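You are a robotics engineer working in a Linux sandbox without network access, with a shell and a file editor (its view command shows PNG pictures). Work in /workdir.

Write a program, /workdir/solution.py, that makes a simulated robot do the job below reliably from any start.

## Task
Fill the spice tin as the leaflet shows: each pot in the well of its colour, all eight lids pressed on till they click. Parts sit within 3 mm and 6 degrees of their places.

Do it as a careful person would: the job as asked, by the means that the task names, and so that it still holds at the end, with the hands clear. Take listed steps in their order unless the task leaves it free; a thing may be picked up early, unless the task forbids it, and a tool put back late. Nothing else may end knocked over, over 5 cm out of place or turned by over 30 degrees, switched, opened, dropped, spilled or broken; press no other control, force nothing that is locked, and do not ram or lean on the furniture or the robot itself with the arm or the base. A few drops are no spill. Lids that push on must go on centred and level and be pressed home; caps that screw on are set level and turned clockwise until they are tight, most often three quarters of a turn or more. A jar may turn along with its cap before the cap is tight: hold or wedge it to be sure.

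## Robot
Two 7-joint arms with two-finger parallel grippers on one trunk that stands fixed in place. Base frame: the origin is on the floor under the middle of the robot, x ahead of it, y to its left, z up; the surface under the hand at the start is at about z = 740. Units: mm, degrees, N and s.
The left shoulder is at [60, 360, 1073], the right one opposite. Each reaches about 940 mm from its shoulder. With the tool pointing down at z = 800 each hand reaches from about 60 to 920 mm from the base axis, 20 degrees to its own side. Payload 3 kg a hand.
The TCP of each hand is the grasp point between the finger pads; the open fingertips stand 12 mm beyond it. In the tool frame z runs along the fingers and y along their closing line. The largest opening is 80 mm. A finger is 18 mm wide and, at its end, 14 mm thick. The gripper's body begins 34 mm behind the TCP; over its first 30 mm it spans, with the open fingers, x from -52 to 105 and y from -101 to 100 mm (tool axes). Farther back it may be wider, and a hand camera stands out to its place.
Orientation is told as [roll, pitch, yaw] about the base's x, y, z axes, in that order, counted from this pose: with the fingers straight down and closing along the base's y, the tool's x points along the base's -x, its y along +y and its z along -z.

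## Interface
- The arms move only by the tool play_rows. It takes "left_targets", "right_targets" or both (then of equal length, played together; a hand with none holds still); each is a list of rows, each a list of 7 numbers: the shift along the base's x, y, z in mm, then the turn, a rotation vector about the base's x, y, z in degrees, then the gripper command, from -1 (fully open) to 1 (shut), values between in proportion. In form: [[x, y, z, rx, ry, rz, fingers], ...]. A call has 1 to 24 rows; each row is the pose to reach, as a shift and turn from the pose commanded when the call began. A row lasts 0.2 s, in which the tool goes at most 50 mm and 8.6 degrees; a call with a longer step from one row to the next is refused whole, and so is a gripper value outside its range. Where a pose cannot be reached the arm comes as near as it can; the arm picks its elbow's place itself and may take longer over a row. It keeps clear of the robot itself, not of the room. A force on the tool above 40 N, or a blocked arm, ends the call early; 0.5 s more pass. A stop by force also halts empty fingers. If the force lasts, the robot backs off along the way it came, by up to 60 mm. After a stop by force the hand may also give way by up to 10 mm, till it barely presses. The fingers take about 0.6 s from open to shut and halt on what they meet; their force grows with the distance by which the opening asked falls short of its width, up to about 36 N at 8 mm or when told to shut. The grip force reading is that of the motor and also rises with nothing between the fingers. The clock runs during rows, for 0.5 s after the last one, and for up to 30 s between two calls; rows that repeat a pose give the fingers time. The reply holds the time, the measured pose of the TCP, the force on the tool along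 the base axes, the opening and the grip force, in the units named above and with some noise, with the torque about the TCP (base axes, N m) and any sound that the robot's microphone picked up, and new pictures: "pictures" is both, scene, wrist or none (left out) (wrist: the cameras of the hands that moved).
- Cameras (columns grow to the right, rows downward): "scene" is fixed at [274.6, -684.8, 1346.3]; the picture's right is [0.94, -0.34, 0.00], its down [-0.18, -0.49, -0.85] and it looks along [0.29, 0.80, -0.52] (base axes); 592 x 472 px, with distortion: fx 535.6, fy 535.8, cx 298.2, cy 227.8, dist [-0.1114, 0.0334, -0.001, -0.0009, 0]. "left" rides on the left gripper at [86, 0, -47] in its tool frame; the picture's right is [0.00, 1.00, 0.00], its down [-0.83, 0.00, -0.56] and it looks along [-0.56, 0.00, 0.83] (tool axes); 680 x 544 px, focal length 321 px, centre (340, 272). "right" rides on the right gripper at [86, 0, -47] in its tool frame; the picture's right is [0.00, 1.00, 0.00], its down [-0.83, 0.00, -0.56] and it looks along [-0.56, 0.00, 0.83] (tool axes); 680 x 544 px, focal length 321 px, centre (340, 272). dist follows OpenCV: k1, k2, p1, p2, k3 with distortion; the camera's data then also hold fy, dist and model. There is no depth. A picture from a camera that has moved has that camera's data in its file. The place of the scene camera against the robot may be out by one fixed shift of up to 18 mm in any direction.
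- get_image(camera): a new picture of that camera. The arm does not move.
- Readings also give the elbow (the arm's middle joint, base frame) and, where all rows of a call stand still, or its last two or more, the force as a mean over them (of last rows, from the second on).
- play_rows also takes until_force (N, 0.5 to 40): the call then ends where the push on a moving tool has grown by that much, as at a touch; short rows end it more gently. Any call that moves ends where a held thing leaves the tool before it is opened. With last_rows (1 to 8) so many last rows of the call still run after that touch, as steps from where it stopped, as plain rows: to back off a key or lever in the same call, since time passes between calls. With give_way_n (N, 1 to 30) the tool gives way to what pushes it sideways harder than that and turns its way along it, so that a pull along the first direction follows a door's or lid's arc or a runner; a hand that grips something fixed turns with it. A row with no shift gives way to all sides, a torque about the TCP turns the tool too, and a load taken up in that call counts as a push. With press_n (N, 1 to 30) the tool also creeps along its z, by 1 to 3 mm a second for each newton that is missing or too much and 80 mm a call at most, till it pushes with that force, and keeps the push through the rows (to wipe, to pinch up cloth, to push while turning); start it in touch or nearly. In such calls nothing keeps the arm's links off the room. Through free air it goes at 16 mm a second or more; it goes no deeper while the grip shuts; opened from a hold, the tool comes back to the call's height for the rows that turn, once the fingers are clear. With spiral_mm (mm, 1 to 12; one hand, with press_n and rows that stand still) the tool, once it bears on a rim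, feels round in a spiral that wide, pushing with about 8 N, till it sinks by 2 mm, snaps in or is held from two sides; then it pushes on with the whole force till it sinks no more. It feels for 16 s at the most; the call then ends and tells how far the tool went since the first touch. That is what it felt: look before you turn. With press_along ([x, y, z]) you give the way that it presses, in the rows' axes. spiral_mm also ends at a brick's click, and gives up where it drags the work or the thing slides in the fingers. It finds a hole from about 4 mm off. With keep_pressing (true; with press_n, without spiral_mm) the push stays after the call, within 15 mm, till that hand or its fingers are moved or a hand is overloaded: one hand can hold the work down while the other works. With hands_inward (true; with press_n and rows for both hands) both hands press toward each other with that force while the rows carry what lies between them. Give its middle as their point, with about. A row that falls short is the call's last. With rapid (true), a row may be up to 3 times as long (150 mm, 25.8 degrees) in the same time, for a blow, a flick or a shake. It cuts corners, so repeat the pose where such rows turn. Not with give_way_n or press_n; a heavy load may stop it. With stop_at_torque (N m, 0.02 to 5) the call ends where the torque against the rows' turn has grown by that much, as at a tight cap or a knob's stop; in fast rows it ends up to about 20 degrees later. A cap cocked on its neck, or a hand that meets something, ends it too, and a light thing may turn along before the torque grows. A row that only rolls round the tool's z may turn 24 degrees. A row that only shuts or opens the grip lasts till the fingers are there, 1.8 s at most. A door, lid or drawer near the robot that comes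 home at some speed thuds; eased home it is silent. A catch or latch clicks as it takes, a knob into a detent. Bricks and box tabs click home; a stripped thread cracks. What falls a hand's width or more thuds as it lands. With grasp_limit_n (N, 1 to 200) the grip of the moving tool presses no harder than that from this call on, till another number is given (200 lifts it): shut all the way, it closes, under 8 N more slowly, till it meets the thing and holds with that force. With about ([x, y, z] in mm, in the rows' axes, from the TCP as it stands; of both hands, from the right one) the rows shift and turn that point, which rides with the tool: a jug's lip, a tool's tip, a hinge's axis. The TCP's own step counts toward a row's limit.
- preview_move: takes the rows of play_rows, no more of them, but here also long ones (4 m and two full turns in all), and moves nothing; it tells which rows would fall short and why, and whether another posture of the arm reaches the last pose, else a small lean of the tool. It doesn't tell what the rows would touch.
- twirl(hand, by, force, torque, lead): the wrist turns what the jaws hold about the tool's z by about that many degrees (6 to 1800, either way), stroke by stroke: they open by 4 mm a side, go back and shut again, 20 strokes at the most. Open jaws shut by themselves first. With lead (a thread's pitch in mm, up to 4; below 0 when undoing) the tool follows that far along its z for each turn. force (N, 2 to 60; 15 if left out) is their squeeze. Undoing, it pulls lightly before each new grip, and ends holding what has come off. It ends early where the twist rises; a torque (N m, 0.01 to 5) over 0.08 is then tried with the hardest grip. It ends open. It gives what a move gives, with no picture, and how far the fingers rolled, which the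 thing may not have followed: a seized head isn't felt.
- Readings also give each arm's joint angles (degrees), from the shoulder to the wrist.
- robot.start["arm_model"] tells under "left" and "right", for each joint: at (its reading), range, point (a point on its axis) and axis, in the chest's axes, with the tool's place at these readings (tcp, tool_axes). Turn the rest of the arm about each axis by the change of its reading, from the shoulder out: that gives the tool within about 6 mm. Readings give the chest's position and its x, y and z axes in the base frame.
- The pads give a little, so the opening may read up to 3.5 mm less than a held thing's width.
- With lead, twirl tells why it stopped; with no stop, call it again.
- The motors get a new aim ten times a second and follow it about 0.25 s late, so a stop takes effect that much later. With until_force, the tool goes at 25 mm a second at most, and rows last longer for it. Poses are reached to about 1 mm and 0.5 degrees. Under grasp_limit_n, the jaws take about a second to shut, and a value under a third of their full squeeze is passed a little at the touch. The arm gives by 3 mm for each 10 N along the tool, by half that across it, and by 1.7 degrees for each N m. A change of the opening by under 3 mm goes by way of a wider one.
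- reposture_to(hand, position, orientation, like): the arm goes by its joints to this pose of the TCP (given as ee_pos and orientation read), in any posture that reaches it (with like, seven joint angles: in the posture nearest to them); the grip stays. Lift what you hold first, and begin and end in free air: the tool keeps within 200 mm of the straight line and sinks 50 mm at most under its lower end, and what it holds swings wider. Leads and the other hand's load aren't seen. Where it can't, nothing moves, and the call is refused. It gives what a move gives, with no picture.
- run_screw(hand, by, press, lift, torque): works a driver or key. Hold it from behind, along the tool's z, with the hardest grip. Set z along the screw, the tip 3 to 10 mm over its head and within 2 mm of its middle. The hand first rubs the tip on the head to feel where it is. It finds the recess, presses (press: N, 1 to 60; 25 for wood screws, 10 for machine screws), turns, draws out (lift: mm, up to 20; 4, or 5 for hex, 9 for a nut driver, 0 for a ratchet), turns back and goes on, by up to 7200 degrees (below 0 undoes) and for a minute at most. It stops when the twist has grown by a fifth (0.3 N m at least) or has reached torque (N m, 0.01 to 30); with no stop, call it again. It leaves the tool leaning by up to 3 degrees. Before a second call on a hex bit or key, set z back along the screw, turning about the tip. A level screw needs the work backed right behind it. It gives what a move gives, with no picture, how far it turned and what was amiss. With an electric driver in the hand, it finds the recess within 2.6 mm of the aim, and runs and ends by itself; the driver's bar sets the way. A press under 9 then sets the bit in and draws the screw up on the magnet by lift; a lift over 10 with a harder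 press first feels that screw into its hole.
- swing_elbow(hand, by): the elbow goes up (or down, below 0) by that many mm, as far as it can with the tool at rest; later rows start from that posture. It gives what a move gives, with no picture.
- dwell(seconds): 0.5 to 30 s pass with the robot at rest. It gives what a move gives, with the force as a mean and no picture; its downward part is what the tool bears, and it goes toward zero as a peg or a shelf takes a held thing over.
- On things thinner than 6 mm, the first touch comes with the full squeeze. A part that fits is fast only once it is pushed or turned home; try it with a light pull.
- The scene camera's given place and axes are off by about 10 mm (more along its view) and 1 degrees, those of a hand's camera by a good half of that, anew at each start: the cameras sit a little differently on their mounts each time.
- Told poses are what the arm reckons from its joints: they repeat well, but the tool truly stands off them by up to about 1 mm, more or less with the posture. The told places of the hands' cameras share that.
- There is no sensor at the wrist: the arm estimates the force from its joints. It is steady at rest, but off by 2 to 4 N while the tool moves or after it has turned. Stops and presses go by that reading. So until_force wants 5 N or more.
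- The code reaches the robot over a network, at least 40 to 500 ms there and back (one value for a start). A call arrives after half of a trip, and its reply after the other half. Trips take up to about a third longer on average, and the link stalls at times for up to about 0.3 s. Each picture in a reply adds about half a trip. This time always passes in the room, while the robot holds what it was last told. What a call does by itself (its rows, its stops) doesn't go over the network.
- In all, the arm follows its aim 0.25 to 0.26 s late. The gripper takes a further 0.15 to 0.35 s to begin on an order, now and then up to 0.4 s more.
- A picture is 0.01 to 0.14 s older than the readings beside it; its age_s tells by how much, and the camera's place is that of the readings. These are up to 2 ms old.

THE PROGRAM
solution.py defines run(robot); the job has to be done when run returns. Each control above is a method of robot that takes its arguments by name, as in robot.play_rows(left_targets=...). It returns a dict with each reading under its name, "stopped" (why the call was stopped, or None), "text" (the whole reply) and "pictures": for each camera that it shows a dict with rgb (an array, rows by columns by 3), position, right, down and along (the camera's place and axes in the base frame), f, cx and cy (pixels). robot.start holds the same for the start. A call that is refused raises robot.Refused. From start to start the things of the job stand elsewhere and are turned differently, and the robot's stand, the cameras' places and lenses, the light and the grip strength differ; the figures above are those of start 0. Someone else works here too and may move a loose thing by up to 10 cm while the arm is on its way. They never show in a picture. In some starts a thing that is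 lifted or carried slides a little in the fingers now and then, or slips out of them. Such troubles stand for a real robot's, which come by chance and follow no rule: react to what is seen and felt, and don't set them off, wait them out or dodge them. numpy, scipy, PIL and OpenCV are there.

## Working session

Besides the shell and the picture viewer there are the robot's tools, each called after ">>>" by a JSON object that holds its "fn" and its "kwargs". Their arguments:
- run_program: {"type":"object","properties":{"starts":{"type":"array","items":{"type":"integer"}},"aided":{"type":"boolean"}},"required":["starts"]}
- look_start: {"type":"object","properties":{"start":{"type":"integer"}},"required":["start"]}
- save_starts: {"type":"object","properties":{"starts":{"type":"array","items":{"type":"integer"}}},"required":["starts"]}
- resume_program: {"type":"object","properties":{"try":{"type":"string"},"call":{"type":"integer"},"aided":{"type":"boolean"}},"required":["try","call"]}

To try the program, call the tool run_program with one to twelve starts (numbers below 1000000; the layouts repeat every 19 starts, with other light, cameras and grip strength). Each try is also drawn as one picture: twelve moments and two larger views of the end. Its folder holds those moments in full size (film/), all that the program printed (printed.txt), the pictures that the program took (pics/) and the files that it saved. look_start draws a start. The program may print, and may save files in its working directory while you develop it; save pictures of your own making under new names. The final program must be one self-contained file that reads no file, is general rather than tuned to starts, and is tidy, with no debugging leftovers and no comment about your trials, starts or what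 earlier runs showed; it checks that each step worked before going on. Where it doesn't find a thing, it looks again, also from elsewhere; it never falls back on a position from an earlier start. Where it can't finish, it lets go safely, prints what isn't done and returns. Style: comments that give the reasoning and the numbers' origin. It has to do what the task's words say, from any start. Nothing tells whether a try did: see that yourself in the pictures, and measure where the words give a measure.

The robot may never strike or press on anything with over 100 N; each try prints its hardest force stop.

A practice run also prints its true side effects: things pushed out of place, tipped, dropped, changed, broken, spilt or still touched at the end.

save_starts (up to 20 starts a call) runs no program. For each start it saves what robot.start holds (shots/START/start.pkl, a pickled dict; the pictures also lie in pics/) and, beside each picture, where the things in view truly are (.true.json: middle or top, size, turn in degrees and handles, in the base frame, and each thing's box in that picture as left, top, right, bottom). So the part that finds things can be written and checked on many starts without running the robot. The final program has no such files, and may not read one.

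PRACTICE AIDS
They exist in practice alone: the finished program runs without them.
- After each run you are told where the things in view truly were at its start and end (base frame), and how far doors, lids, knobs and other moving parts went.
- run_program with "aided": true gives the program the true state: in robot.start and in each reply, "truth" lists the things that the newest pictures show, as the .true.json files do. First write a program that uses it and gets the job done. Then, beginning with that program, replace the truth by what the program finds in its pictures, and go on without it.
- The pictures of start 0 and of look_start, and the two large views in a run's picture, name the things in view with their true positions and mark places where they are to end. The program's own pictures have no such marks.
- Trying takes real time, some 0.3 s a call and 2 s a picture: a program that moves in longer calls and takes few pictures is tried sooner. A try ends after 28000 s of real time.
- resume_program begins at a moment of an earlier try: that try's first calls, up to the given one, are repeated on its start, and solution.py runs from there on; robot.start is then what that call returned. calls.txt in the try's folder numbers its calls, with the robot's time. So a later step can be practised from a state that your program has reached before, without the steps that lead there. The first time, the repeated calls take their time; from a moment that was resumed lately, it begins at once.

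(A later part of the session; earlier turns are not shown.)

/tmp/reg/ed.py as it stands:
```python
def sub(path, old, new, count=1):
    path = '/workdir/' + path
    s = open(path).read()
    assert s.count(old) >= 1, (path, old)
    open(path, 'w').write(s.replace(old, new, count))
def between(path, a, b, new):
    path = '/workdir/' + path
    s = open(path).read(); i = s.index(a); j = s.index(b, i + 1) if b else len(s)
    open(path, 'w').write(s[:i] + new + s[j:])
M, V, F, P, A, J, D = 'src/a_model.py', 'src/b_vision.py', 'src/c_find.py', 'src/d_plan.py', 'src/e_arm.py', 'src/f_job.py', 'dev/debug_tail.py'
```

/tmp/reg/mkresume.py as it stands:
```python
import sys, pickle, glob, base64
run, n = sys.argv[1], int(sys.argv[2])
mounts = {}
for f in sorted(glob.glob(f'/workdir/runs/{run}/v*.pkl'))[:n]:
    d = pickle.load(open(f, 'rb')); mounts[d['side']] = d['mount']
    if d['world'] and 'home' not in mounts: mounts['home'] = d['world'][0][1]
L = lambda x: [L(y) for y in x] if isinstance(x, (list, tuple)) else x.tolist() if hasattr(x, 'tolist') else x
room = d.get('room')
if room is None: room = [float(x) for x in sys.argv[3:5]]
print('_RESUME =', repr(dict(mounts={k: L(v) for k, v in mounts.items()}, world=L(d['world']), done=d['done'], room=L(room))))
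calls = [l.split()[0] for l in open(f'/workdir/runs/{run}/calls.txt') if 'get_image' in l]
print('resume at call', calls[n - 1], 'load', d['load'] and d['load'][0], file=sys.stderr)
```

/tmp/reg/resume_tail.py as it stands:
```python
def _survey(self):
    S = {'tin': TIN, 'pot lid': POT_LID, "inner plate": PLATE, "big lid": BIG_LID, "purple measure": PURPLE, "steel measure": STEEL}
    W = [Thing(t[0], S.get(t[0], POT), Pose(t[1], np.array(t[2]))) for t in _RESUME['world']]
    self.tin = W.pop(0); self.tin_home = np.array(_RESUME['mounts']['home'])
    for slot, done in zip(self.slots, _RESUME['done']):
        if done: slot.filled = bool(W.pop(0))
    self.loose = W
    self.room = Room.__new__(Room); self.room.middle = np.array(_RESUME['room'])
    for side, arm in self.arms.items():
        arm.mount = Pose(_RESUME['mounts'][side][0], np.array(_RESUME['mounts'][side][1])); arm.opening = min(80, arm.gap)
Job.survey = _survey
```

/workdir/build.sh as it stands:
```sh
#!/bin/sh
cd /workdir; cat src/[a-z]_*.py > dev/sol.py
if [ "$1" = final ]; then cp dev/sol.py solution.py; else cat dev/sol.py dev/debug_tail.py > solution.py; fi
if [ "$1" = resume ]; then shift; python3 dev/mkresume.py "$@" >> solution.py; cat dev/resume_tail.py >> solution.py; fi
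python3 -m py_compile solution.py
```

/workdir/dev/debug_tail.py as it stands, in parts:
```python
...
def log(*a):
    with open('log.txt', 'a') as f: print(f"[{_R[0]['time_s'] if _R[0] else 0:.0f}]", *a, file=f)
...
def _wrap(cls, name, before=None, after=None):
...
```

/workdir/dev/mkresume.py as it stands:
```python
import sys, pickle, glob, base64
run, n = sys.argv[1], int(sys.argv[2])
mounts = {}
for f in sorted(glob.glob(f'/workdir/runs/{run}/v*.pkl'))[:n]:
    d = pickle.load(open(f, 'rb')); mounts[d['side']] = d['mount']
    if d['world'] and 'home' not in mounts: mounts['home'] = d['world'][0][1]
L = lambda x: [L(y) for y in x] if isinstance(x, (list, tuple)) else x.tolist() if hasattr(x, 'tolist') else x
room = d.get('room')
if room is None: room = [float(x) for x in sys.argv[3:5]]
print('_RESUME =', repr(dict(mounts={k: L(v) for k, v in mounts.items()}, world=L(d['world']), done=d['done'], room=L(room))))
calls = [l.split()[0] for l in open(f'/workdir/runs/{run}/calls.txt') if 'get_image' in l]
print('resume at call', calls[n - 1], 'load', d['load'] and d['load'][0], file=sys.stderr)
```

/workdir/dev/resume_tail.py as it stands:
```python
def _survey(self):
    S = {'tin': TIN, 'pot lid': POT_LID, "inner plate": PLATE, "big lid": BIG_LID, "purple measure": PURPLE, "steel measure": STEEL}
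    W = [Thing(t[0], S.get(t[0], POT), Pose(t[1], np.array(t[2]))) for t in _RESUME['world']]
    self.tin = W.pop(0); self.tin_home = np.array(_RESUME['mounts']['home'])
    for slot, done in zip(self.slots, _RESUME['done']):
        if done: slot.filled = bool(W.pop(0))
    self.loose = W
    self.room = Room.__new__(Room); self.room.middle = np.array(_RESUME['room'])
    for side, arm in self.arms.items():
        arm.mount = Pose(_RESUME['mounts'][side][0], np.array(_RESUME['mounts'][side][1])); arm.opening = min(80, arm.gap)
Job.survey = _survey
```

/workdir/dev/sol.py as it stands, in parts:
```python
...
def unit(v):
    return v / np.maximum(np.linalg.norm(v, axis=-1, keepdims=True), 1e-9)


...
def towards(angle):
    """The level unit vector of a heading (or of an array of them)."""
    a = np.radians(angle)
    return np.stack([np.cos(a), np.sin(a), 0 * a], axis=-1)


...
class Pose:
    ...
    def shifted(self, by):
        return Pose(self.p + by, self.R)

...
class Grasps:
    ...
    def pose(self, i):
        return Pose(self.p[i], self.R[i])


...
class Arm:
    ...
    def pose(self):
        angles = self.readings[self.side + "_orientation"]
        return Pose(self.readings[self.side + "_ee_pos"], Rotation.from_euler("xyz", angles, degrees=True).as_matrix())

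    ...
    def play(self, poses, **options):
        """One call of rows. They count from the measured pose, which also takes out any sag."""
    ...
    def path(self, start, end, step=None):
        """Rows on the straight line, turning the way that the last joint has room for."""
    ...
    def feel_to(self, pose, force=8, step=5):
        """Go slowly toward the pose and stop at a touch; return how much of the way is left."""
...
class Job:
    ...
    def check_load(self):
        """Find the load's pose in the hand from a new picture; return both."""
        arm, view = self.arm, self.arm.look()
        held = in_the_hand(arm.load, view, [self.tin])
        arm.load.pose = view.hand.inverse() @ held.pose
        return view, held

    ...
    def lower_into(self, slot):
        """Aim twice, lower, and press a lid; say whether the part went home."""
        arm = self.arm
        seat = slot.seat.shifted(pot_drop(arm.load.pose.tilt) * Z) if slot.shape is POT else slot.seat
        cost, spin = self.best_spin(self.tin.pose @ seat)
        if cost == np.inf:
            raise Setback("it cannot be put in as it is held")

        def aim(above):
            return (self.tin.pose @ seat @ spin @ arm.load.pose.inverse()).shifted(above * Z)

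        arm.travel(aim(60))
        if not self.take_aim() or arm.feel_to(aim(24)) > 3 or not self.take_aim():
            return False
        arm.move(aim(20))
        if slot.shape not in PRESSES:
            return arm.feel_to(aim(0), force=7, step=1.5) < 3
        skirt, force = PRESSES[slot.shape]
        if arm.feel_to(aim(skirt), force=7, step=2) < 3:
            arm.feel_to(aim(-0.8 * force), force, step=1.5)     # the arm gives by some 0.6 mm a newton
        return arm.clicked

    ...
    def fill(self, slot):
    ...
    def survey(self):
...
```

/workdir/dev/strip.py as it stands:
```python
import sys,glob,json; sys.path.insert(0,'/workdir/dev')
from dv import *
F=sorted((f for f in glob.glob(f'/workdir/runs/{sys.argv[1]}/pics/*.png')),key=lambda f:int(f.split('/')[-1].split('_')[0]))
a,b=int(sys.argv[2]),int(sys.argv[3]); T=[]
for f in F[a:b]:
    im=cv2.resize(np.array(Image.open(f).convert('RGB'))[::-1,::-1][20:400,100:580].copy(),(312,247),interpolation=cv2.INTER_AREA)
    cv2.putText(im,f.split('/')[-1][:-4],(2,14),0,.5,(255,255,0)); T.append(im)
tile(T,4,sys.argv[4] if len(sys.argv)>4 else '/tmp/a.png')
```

View /tmp/a.png

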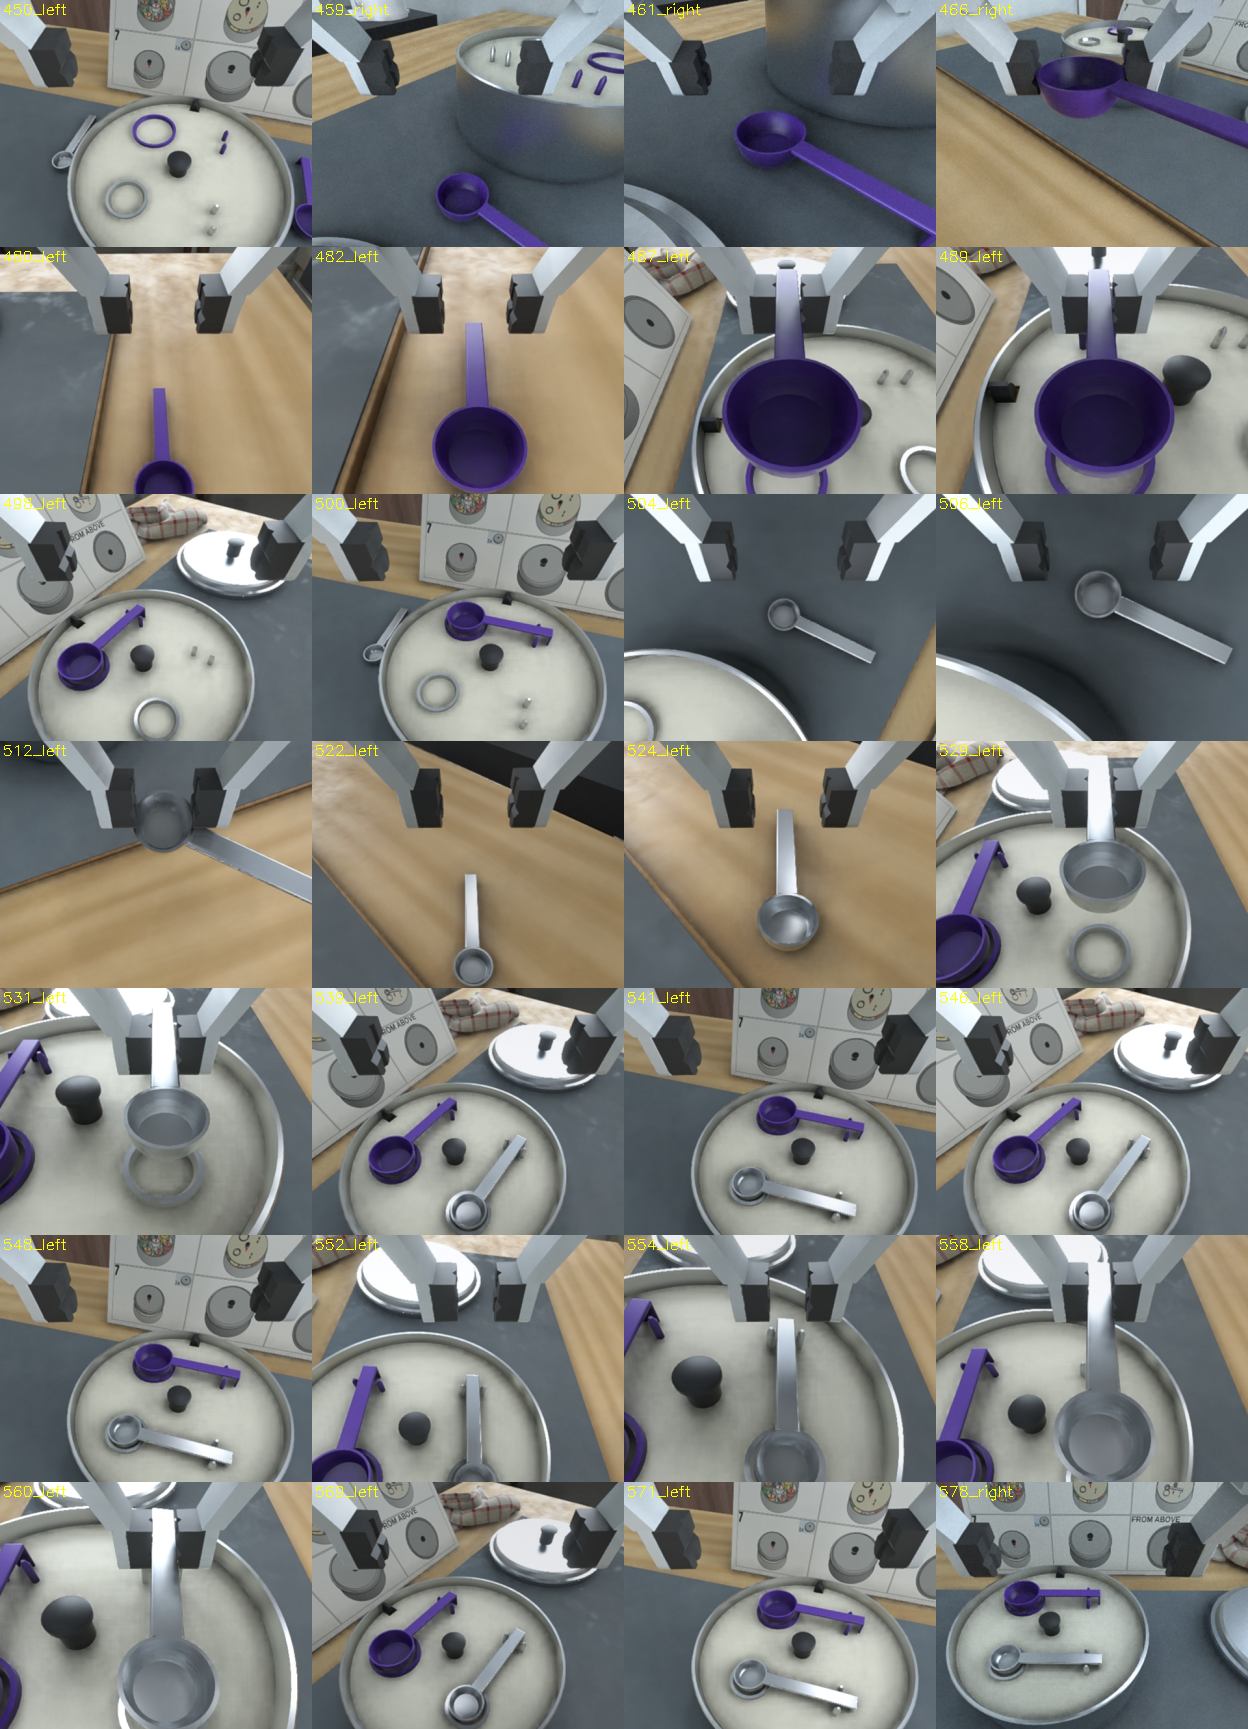

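```bash
cd /workdir; python3 dev/strip.py 027_start163 -56 -28; grep -n . runs/027_start163/calls.txt | wc -l
```

```text
636
```

View /tmp/a.png

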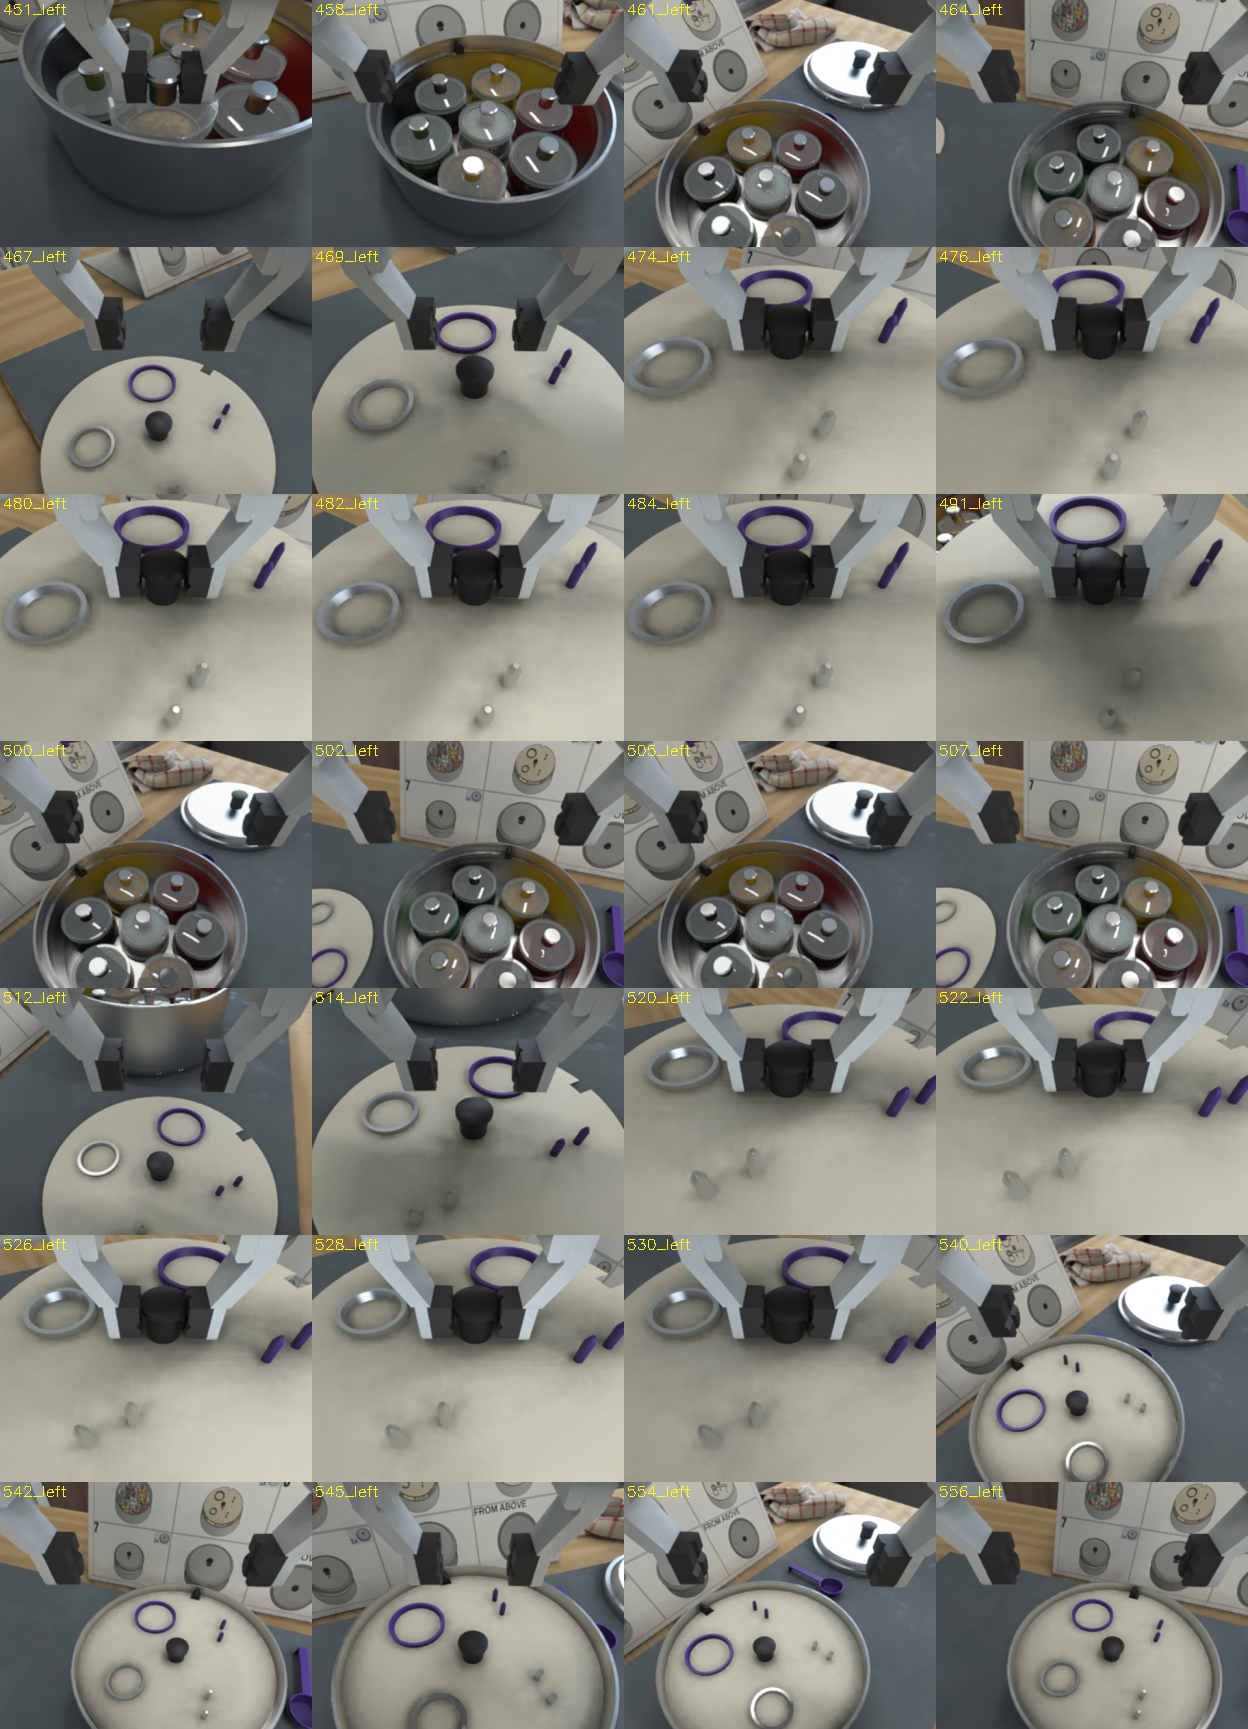

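```bash
cd /workdir; ./build.sh; for r in runs/02[0-6]*; do echo -n "$(basename $r|sed s/_start/-/):$(awk '/PLAN inner plate/{f=1} /PLAN (purple|big)/{f=0} f&&/  load /{n++} END{print n+0}' $r/log.txt) "; done
```

```text
020-76:2 020-78:2 020-79:2 020-80:2 020-83:2 020-85:2 020-88:2 020-91:2 020-92:9 020-93:2 021-100:0 021-104:0 021-106:0 021-108:0 021-113:0 021-95:0 021-96:0 021-98:0 022-114:0 022-115:0 022-117:0 022-119:0 022-125:0 022-127:0 023-130:2 023-131:0 023-132:2 023-133:2 023-134:0 023-135:0 024-136:0 024-137:2 024-138:0 024-139:2 024-140:2 024-141:2 025-142:2 025-143:2 025-144:2 025-145:2 025-146:2 025-147:2 025-148:2 025-149:2 025-150:5 025-151:2 026-152:2 026-153:2 026-154:2 
```

>>> {"fn": "run_program", "kwargs": {"starts": [161,163], "aided": true}}

```text
start 161: the program ran to its end; ended at 996 s after 527 calls; force stops 0; side effects: none; picture: runs/028_start161/film.png
truly, at the start (base frame, mm): round spice tin middle [735.0, 130.0, 790.0], turned -90.0 degrees; salt pot middle [643.0, 599.0, 759.0], turned -45.0 degrees; chilli pot middle [489.0, -149.0, 759.0], turned 110.0 degrees; turmeric pot middle [677.0, 414.0, 771.0], turned -117.0 degrees; mustard pot middle [490.0, 218.0, 759.0], turned 166.0 degrees; curry leaf pot middle [608.0, -127.0, 771.0], turned 134.0 degrees; dal pot middle [546.0, 536.0, 771.0], turned 83.0 degrees; cumin pot middle [483.0, -19.0, 759.0], turned -4.0 degrees; small steel measure middle [782.0, 282.0, 757.0], turned 0.0 degrees; purple measure middle [779.0, -22.0, 759.0], turned 0.0 degrees; notched inner plate middle [848.0, 478.0, 762.0], turned 74.0 degrees; pot lid middle [674.0, 296.0, 764.0], turned -26.0 degrees; pot lid middle [659.0, 494.0, 764.0], turned -164.0 degrees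; pot lid middle [569.0, 215.0, 764.0], turned -20.0 degrees; pot lid middle [472.0, 357.0, 752.0], turned 136.0 degrees; pot lid middle [523.0, 68.0, 761.0], turned -126.0 degrees
truly, at the end (base frame, mm): round spice tin middle [735.0, 130.0, 790.0], turned -90.0 degrees; small steel measure middle [694.0, 129.0, 822.0], turned -90.0 degrees; purple measure middle [777.0, 131.0, 824.0], turned -91.0 degrees; notched inner plate middle [735.0, 129.0, 824.0], turned -90.0 degrees; big round lid middle [735.0, 130.0, 842.0], turned -72.0 degrees
chilli pot: it is not where it was
The tin is filled and shut.

start 163: the program ran to its end; ended at 1149 s after 534 calls; force stops 0; side effects: none; picture: runs/028_start163/film.png
truly, at the start (base frame, mm): round spice tin middle [785.0, 130.0, 790.0], turned -90.0 degrees; salt pot middle [564.0, 595.0, 759.0], turned -15.0 degrees; chilli pot middle [621.0, -55.0, 771.0], turned 166.0 degrees; turmeric pot middle [656.0, 316.0, 771.0], turned 84.0 degrees; mustard pot middle [736.0, 305.0, 771.0], turned 96.0 degrees; curry leaf pot middle [662.0, -244.0, 771.0], turned -12.0 degrees; dal pot middle [540.0, 251.0, 759.0], turned -112.0 degrees; cumin pot middle [542.0, -159.0, 759.0], turned -169.0 degrees; small steel measure middle [541.0, 466.0, 752.0], turned 161.0 degrees; purple measure middle [829.0, -22.0, 759.0], turned 0.0 degrees; notched inner plate middle [747.0, 475.0, 762.0], turned -164.0 degrees; pot lid middle [556.0, 373.0, 758.0], turned 34.0 degrees; pot lid middle [538.0, -2.0, 752.0], turned 22.0 degrees; pot lid middle [605.0, 99.0, 764.0], turned 1.0 degrees; pot lid middle [643.0, -139.0, 764.0], turned -78.0 degrees; pot lid middle [523.0, 86.0, 752.0], turned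 143.0 degrees
truly, at the end (base frame, mm): round spice tin middle [785.0, 132.0, 790.0], turned -90.0 degrees; big round lid middle [785.0, 132.0, 842.0], turned -65.0 degrees
The tin is filled and shut.
```

```bash
cd /workdir; for r in 028_start163 025_start150 020_start92; do echo == $r; awk '/PLAN inner plate/{f=1} /PLAN (purple|big)/{f=0} f' runs/$r/log.txt | cut -c1-210; done; grep "sits.*measure" runs/028*/log.txt runs/025*/log.txt | cut -d: -f2 | cut -c1-150
```

```text
== 028_start163
[742] PLAN inner plate [747.8 474.8 752. ] y-164.2 t0.0 cost 2.6 left lean 0.0 w 22.0 
[751]   tin [98, 99] True 0.76 [785.7 129.7 752. ] y-90.2 t0.0 err [0.7 0.7 0. ] tilt 0.0/0 dyaw -0.2
[758]   recheck [100] None 0.73 [747.5 475.2 752. ] y-164.3 t0.0 err [0.5 0.2 0.3] tilt 0.0/0 dyaw -0.3
[762]   recheck [101] None 0.67 [747.4 475.3 752. ] y-164.3 t0.0 err [0.4 0.3 0.3] tilt 0.0/0 dyaw -0.3
[762]   recheck [101, 100] None 0.72 [747.4 475.3 752. ] y-164.3 t0.0 err [0.4 0.3 0.3] tilt 0.0/0 dyaw -0.3
[767]   picked [ -0.5   0.  -17.7] [-0.2 -0.1] 20.7 [-19  51  11  88 -13  42 -42]
[772]   load 102 0.58 0.62 0.62 [ -0.5  -0.1 -17.6] axis [-0.2 -0.2] gap 20.7 err [-0.7 -0.6 -1. ] tilt 0.3/0 dyaw 0.0
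[776]   load 103 0.57 0.61 0.61 [ -0.5  -0.2 -17.6] axis [-0.2 -0.2] gap 20.7 err [-0.6 -1.2 -0.2] tilt 0.2/0 dyaw 0.1
[783]     play l {'until_force': 7} left [ 0.9  0.8 -7.1] F [-0.1, 0.5, 1.6] gap 20.7 ['stopped in row 13 (left hand): the force on the tool changed by as much as was asked; the commanded pose now l']
[784]   load 104 0.33 0.62 0.62 [  1.3   0.1 -17.6] axis [-4.2 -0.4] gap 20.7 err [-0.1 -0.7 -0.3] tilt 4.1/4 dyaw 0.1
[787]   load 105 0.63 0.63 0.63 [  1.3   0.2 -17.6] axis [-4.2 -0.4] gap 20.7 err [ 0.4 -0.5  0.1] tilt 0.4/0 dyaw 0.0
[791]   load 106 0.63 0.63 0.63 [  1.3   0.1 -17.6] axis [-4.2 -0.4] gap 20.7 err [-0.3  0.1  0.3] tilt 0.4/0 dyaw 0.0
[812]   tin [107, 108] True 0.78 [785.7 129.9 752.1] y-90.2 t0.0 err [ 0.7 -0.1  0.1] tilt 0.0/0 dyaw -0.2
[812]   sits inner plate [107, 108] [0.6 0.2 0. ] tilt 0.0 [0.76, 0.75] err [0.3 0.  0.4] tilt 0.0/0 dyaw -0.3
== 025_start150
[636] PLAN inner plate [759.8 557.3 752. ] y-6.5 t0.0 cost 2.7 left lean 0.0 w 22.0 
[644]   tin [93, 94] True 0.77 [651.1 224.9 751.3] y94.7 t0.0 err [ 0.1 -1.1 -0.7] tilt 0.0/0 dyaw -0.3
[650]   recheck [95] None 0.70 [759.5 558.4 752. ] y-6.7 t0.0 err [ 0.5 -0.6  0.3] tilt 0.0/0 dyaw -0.7
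[654]   recheck [96] None 0.49 [758.5 559.1 752. ] y-6.6 t0.0 err [-0.5  0.1  0.3] tilt 0.0/0 dyaw -0.6
[654]   recheck [96, 95] None 0.57 [759.3 558.3 752. ] y-6.7 t0.0 err [ 0.3 -0.7  0.3] tilt 0.0/0 dyaw -0.7
[659]   picked [ -0.3   0.  -18. ] [0.3 0.2] 20.9 [-28  56  15  79 -17  46 -57]
[665]   load 97 0.55 0.61 0.61 [ -0.3   0.1 -18.6] axis [0.3 0.2] gap 20.9 err [-0.4 -1.2 -1.4] tilt 0.2/0 dyaw -0.8
[668]   load 98 0.55 0.61 0.61 [ -0.3   0.1 -18.6] axis [0.3 0.1] gap 20.9 err [-0.9 -0.7 -1.5] tilt 0.4/1 dyaw -0.8
[674]     play l {'until_force': 7} left [ 1.  -0.1 -6.6] F [0.1, 1.7, -0.3] gap 20.7 ['stopped in row 12 (left hand): the force on the tool changed by as much as was asked; the commanded pose now l']
[676]   load 99 0.25 0.43 0.43 [  1.3  -0.8 -18.5] axis [-3.8  0.3] gap 20.7 err [-0.  -0.9 -1.5] tilt 4.4/5 dyaw 0.0
[679]   load 100 0.42 0.42 0.42 [  1.3  -0.8 -18.5] axis [-3.8  0.9] gap 20.7 err [-0.3 -0.9 -1.6] tilt 0.7/3 dyaw -0.6
[682]   load 101 0.42 0.42 0.42 [  1.3  -0.9 -18.5] axis [-3.8  1.4] gap 20.7 err [ 0.1 -1.5 -1. ] tilt 0.4/2 dyaw -0.5
[703]   tin [102, 103] True 0.82 [650.8 225.1 751.1] y94.7 t0.0 err [-0.2 -0.9 -0.9] tilt 0.0/0 dyaw -0.3
[703]   sits inner plate [102, 103] [ 0.6 -0.2  0. ] tilt 0.0 [0.78, 0.78] err [-0.6 -1.2 -0.6] tilt 0.0/0 dyaw -0.6
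== 020_start92
[616] PLAN inner plate [767.6 392.9 752. ] y-90.0 t0.0 cost 2.4 left lean 0.0 w 22.0 
[624]   tin [95, 96] True 0.76 [734.2  79.1 750.3] y-90.2 t0.0 err [-0.8 -0.9 -1.7] tilt 0.0/0 dyaw -0.2
[636]   recheck [97] None 0.76 [767.4 393.2 752. ] y-90.1 t0.0 err [0.4 1.2 0.3] tilt 0.0/0 dyaw -0.1
[639]   recheck [98] None 0.71 [767.1 393.1 752. ] y-90.1 t0.0 err [0.1 1.1 0.3] tilt 0.0/0 dyaw -0.1
[639]   recheck [98, 97] None 0.76 [767.2 393.2 752. ] y-90.1 t0.0 err [0.2 1.2 0.3] tilt 0.0/0 dyaw -0.1
[644]   picked [ -0.4  -0.1 -17.8] [0.2 0. ] 20.6 [  0  51  -2  85   2  42 -14]
[648]   load 99 0.63 0.63 0.63 [ -0.4   0.1 -17.6] axis [0.2 0. ] gap 20.6 err [1.2 0.8 0.2] tilt 0.0/0 dyaw -0.1
[653]   load 100 0.63 0.63 0.63 [ -0.4   0.1 -17.6] axis [0.2 0.1] gap 20.6 err [0.9 0.6 0.4] tilt 0.0/0 dyaw -0.0
[658]     play l {'until_force': 7} left [ -0.9  -0.8 -12.9] F [1.5, 2.0, 0.4] gap 20.6 ['stopped in row 9 (left hand): FORCE']
[660]   load 101 0.43 0.59 0.59 [ -0.8  -0.1 -17.7] axis [1.5 1. ] gap 20.6 err [ 0.1  1.3 -0.7] tilt 1.8/2 dyaw 0.4
[664]   load 102 0.58 0.61 0.61 [ -0.8  -0.2 -17.7] axis [1.5 1.1] gap 20.6 err [ 0.7  2.  -0.5] tilt 0.3/0 dyaw -0.1
[669]     play l {'until_force': 7} left [  0.   -0.2 -15. ] F [-0.4, -0.7, -0.5] gap 20.6 ['stopped in row 8 (left hand): FORCE']
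[670]   load 103 0.53 0.62 0.62 [ -1.1  -0.5 -17.5] axis [2.3 1.8] gap 20.6 err [0.6 0.9 0.3] tilt 1.1/1 dyaw -0.1
[674]   load 104 0.64 0.63 0.63 [ -1.1  -0.5 -17.5] axis [2.3 1.8] gap 20.6 err [ 0.3  1.3 -0. ] tilt 0.1/0 dyaw -0.2
[680]     play l {'until_force': 7} left [ -0.5  -0.2 -15.3] F [0.7, 1.8, -1.0] gap 20.4 ['stopped in row 7 (left hand): FORCE']
[680] !! RECOVER inner plate [735.   79.1 845.1] y-11.3 t2.9 20.4 ["stopped in row 7 (left hand): the force on the tool changed by as much as was asked; the commanded pose now lies on the row's line, as far alo
[684]   load 105 0.56 0.62 0.62 [ -1.1  -0.6 -17.5] axis [2.3 2.1] gap 20.4 err [-0.1  0.9 -0.5] tilt 0.5/1 dyaw 0.2
[705] !! FIND [] (array([735. ,  79.1, 845.1]),)
[705] PLAN inner plate [660. 375. 752.] y180.0 t0.0 cost 2.6 left lean 0.0 w 22.0 
[713]   tin [108, 109] True 0.78 [735.8  80.9 752.4] y-90.1 t0.0 err [0.8 0.9 0.4] tilt 0.0/0 dyaw -0.1
[718]   recheck [110] None 0.75 [660.3 374.7 752. ] y-179.4 t0.0 err [0.3 1.7 0.3] tilt 0.0/0 dyaw -0.4
[721] !! SETBACK in recheck it is not where it was
[721] !! RECOVER inner plate [660.8 374.  802. ] y-55.4 t0.3 37.7 []
[730] !! FIND ['inner plate'] (array([660.8, 374. , 802. ]),)
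[740] STOCK 116 118 {} missing [] []
[740] STOCK 116 118 {'levels': array([770., 794., 818., 842.])} missing [] []
[740] PLAN inner plate [687.6 290.8 752. ] y179.5 t0.0 cost 2.6 left lean 0.0 w 22.0 
[749]   tin [119, 120] True 0.77 [735.6  80.7 752.4] y-90.1 t0.0 err [0.6 0.7 0.4] tilt 0.0/0 dyaw -0.1
[755]   recheck [121] None 0.76 [687.4 291.3 752. ] y179.3 t0.0 err [0.4 1.3 0.3] tilt 0.0/0 dyaw 0.3
[758]   recheck [122] None 0.69 [687.4 291.2 752. ] y179.3 t0.0 err [0.4 1.2 0.3] tilt 0.0/0 dyaw 0.3
[758]   recheck [122, 121] None 0.75 [687.4 291.3 752. ] y179.3 t0.0 err [0.4 1.3 0.3] tilt 0.0/0 dyaw 0.3
[763]   picked [  0.2  -0.  -18. ] [ 0.1 -0.2] 20.7 [ -2  41   8 106  -9  32 -48]
[768]   load 123 0.59 0.61 0.61 [  0.2  -0.  -17.7] axis [ 0.1 -0.2] gap 20.7 err [-0.3  0.5  0.1] tilt 0.1/0 dyaw -0.3
[772]   load 124 0.60 0.62 0.62 [  0.2  -0.  -17.7] axis [ 0.1 -0.3] gap 20.7 err [-0.1  0.9 -0. ] tilt 0.1/0 dyaw -0.8
[792]   tin [125, 126] True 0.82 [735.6  80.8 752.2] y-90.1 t0.0 err [0.6 0.8 0.2] tilt 0.0/0 dyaw -0.1
[792]   sits inner plate [125, 126] [0.5 0.8 0. ] tilt 0.0 [0.78, 0.78] err [0.1 1.6 0.5] tilt 0.0/0 dyaw 0.0
[851]   sits purple measure [122, 123] [-0.4  0.5  0. ] tilt 0.0 [0.81, 0.83] err [-0.6  0.2  0.5] tilt 0.0/0 dyaw 0.4
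[934]   sits steel measure [131, 132] [0.4 0.4 0. ] tilt 0.0 [0.72, 0.77] err [-0.7 -0.4  0.3] tilt 0.0/0 dyaw -0.5
[966]   sits purple measure [119, 120] [-0.3  0.7  0. ] tilt 0.0 [0.81, 0.82] err [-0.1 -0.1  0.7] tilt 0.0/0 dyaw -0.5
[1015]   sits steel measure [125, 126] [ 0.1 -1.1  0. ] tilt 0.0 [0.75, 0.79] err [ 0.1 -0.1  0.6] tilt 0.0/0 dyaw 0.0
[833]   sits purple measure [110, 111] [ 0.8 -0.1  0. ] tilt 0.0 [0.8, 0.81] err [-0.2 -0.7  0.4] tilt 0.0/0 dyaw -0.1
[922]   sits steel measure [119, 120] [-0.   0.3  0. ] tilt 0.0 [0.74, 0.79] err [-1.  -0.2  0.4] tilt 0.0/0 dyaw -0.1
[828]   sits purple measure [113, 114] [-0.4 -0.3  0. ] tilt 0.0 [0.81, 0.81] err [-0.7 -0.5  0.6] tilt 0.0/0 dyaw -0.1
[978]   sits steel measure [126, 127] [0.2 0.2 0. ] tilt 0.0 [0.74, 0.74] err [-0.7 -0.2  0.4] tilt 0.0/0 dyaw -0.2
[818]   sits purple measure [114, 115] [0.1 0.  0. ] tilt 0.0 [0.8, 0.81] err [-0.2 -0.2  0.1] tilt 0.0/0 dyaw -0.0
[861]   sits steel measure [120, 121] [0.4 0.3 0. ] tilt 0.0 [0.76, 0.76] err [-0.3  0.2  0.3] tilt 0.0/0 dyaw -0.7
[863]   sits purple measure [107, 108] [-0.2  0.5  0. ] tilt 0.0 [0.75, 0.82] err [-0.2 -0.1  0. ] tilt 0.0/0 dyaw -0.2
[923]   sits steel measure [113, 114] [ 0.3 -0.6  0. ] tilt 0.0 [0.69, 0.73] err [ 0.  -0.2  0.9] tilt 0.0/0 dyaw 0.5
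[855]   sits purple measure [124, 125] [-0.9 -1.1  0. ] tilt 0.0 [0.78, 0.79] err [0.2 0.2 0.5] tilt 0.0/0 dyaw 0.2
[904]   sits steel measure [130, 131] [-0.6  0.6  0. ] tilt 0.0 [0.72, 0.74] err [-0.6  0.6  0.3] tilt 0.0/0 dyaw -0.5
[886]   sits purple measure [114, 115] [0.4 0.3 0. ] tilt 0.0 [0.78, 0.81] err [-0.6  0.1 -0.1] tilt 0.0/0 dyaw -0.4
[970]   sits steel measure [123, 124] [-0.1 -0.8  0. ] tilt 0.0 [0.72, 0.74] err [-0.9  0.2 -0.1] tilt 0.0/0 dyaw -0.0
[813]   sits purple measure [124, 125] [-0.2  0.8  0. ] tilt 0.0 [0.78, 0.79] err [-0.  -0.3  0.8] tilt 0.0/0 dyaw -0.6
[885]   sits steel measure [133, 134] [ 0.1 -0.2  0. ] tilt 0.0 [0.75, 0.75] err [-0.6  0.   0.7] tilt 0.0/0 dyaw -0.4
[782]   sits purple measure [112, 113] [-0.7 -0.   0. ] tilt 0.0 [0.82, 0.83] err [-0.3 -0.1  0.9] tilt 0.0/0 dyaw -0.1
[826]   sits steel measure [118, 119] [ 0.2 -0.   0. ] tilt 0.0 [0.69, 0.72] err [0.6 0.3 0.9] tilt 0.0/0 dyaw -0.2
[793]   sits purple measure [111, 112] [0.2 0.7 0. ] tilt 0.0 [0.81, 0.84] err [-0.3 -0.7 -0.2] tilt 0.0/0 dyaw -0.4
[839]   sits steel measure [118, 119] [-0.2  0.9  0. ] tilt 0.0 [0.64, 0.67] err [-1.4 -1.2 -0. ] tilt 0.0/0 dyaw -0.3
[841]   sits purple measure [115, 116] [-0.1  0.4  0. ] tilt 0.0 [0.82, 0.83] err [-0.1  0.4  0.4] tilt 0.0/0 dyaw -0.0
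[935]   sits steel measure [124, 125] [ 0.5 -0.4  0. ] tilt 0.0 [0.71, 0.73] err [0.2 0.7 0.2] tilt 0.0/0 dyaw -0.7
```

```bash
cd /workdir; ls runs | tail -3; grep -c "DEV ONLY" solution.py; cmp dev/sol.py dev/final_v1.py && echo "sources = the 12/12 version"; python3 - <<'E'
import sys; sys.path.insert(0,'dev')
from ed import *
sub(J,"""            return arm.feel_to(aim(0), force=7, step=1.5) < 3
""","""            home = arm.feel_to(aim(0), force=7, step=1.5) < 3
            if not home and slot is self.plate:
                # Caught on the rim, it leans toward the tin's true middle: go that way by less than its play.
                lean = self.check_load()[1].pose.R[:, 2] * (1, 1, 0)
                self.tin.pose = self.tin.pose.shifted(0.7 * unit(lean))
            return home
""")
E
cat > dev/sab_plate.py <<'E'

# ---- DEV ONLY: plate alone, with the tin's estimate put off by 1.8 mm ----
def _work(self):
    self.survey(); self.fill(self.plate)
Job.work = _work
def _bias(s, slot):
    b = 1.8 * towards(np.random.default_rng().uniform(0, 360)); s.tin.pose = s.tin.pose.shifted(b); log('BIAS', b)
_wrap(Job, 'put_in', before=_bias)
_wrap(Job, 'lower_into', before=lambda s, slot: log('AIM', s.tin.pose.p), after=lambda s, r, slot: log('HOME', r))
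E
./build.sh; cat dev/sab_plate.py >> solution.py; cat dev/sab_slip.py
```

```text
027_start166
028_start161
028_start163
1
sources = the 12/12 version


# ---- DEV: let parts go in mid-carry to exercise the recovery ----
_rng = np.random.default_rng(); _DUE = [None]; _DROPPED = set()
_CHANCE = {POT: 0.4, POT_LID: 0.3, PLATE: 0.7, BIG_LID: 0.7, PURPLE: 0.6, STEEL: 0.6}
def _arm_it(s, r, th, G, g, *a):
    _DUE[0] = None
    if _SLOT[0] not in _DROPPED and _rng.random() < _CHANCE[th.shape]:
        _DUE[0] = _rng.uniform(40, 110 + apart(th.pose.p, s.part_in(_SLOT[0]).pose.p))
    _DROPPED.add(_SLOT[0])
_wrap(Job, 'pick', after=_arm_it)
_play = Arm.play
def _sab(self, poses, **k):
    if self.load and _DUE[0] is not None and not k:
        way = np.cumsum(np.linalg.norm(np.diff([self.pose.p] + [p.p for p in poses], axis=0), axis=1))
        if way[-1] > _DUE[0]:
            i = int(np.argmax(way > _DUE[0])); _DUE[0] = None; start = self.pose
            rows = [[*map(float, np.r_[p.p - start.p, turn_vector(p.R @ start.R.T)]), 1. if j < i - 1 else 1 - (self.gap + 7) / 40] for j, p in enumerate((poses + poses[-1:] * 3)[:i + 3])]
            self.readings.update(self.robot.play_rows(**{self.side + '_targets': rows}))
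            log('!! DROP', self.load.name, self.pose.p); poses = [self.pose] * 2
        else: _DUE[0] -= way[-1]
    _play(self, poses, **k)
Arm.play = _sab
_fill = Job.fill; _SLOT = [None]
def _fill2(self, slot):
    _SLOT[0] = slot; _fill(self, slot)
Job.fill = _fill2
def _fallen(s, r, *a, **k):
    for t in _SEEN.values():
        if t['tilt'] > 4: log('!! TILTED', t['name'], t['centre'], t['tilt'])
    _SEEN.clear()
_SEEN = {}
_wrap(Arm, 'look', after=lambda s, r: _SEEN.update({(t['name'], round(t['centre'][0] / 20), round(t['centre'][1] / 20)): t for t in _TRUTH[0] or []}))
_wrap(Job, 'scan', before=lambda *a, **k: _SEEN.clear(), after=_fallen)
```

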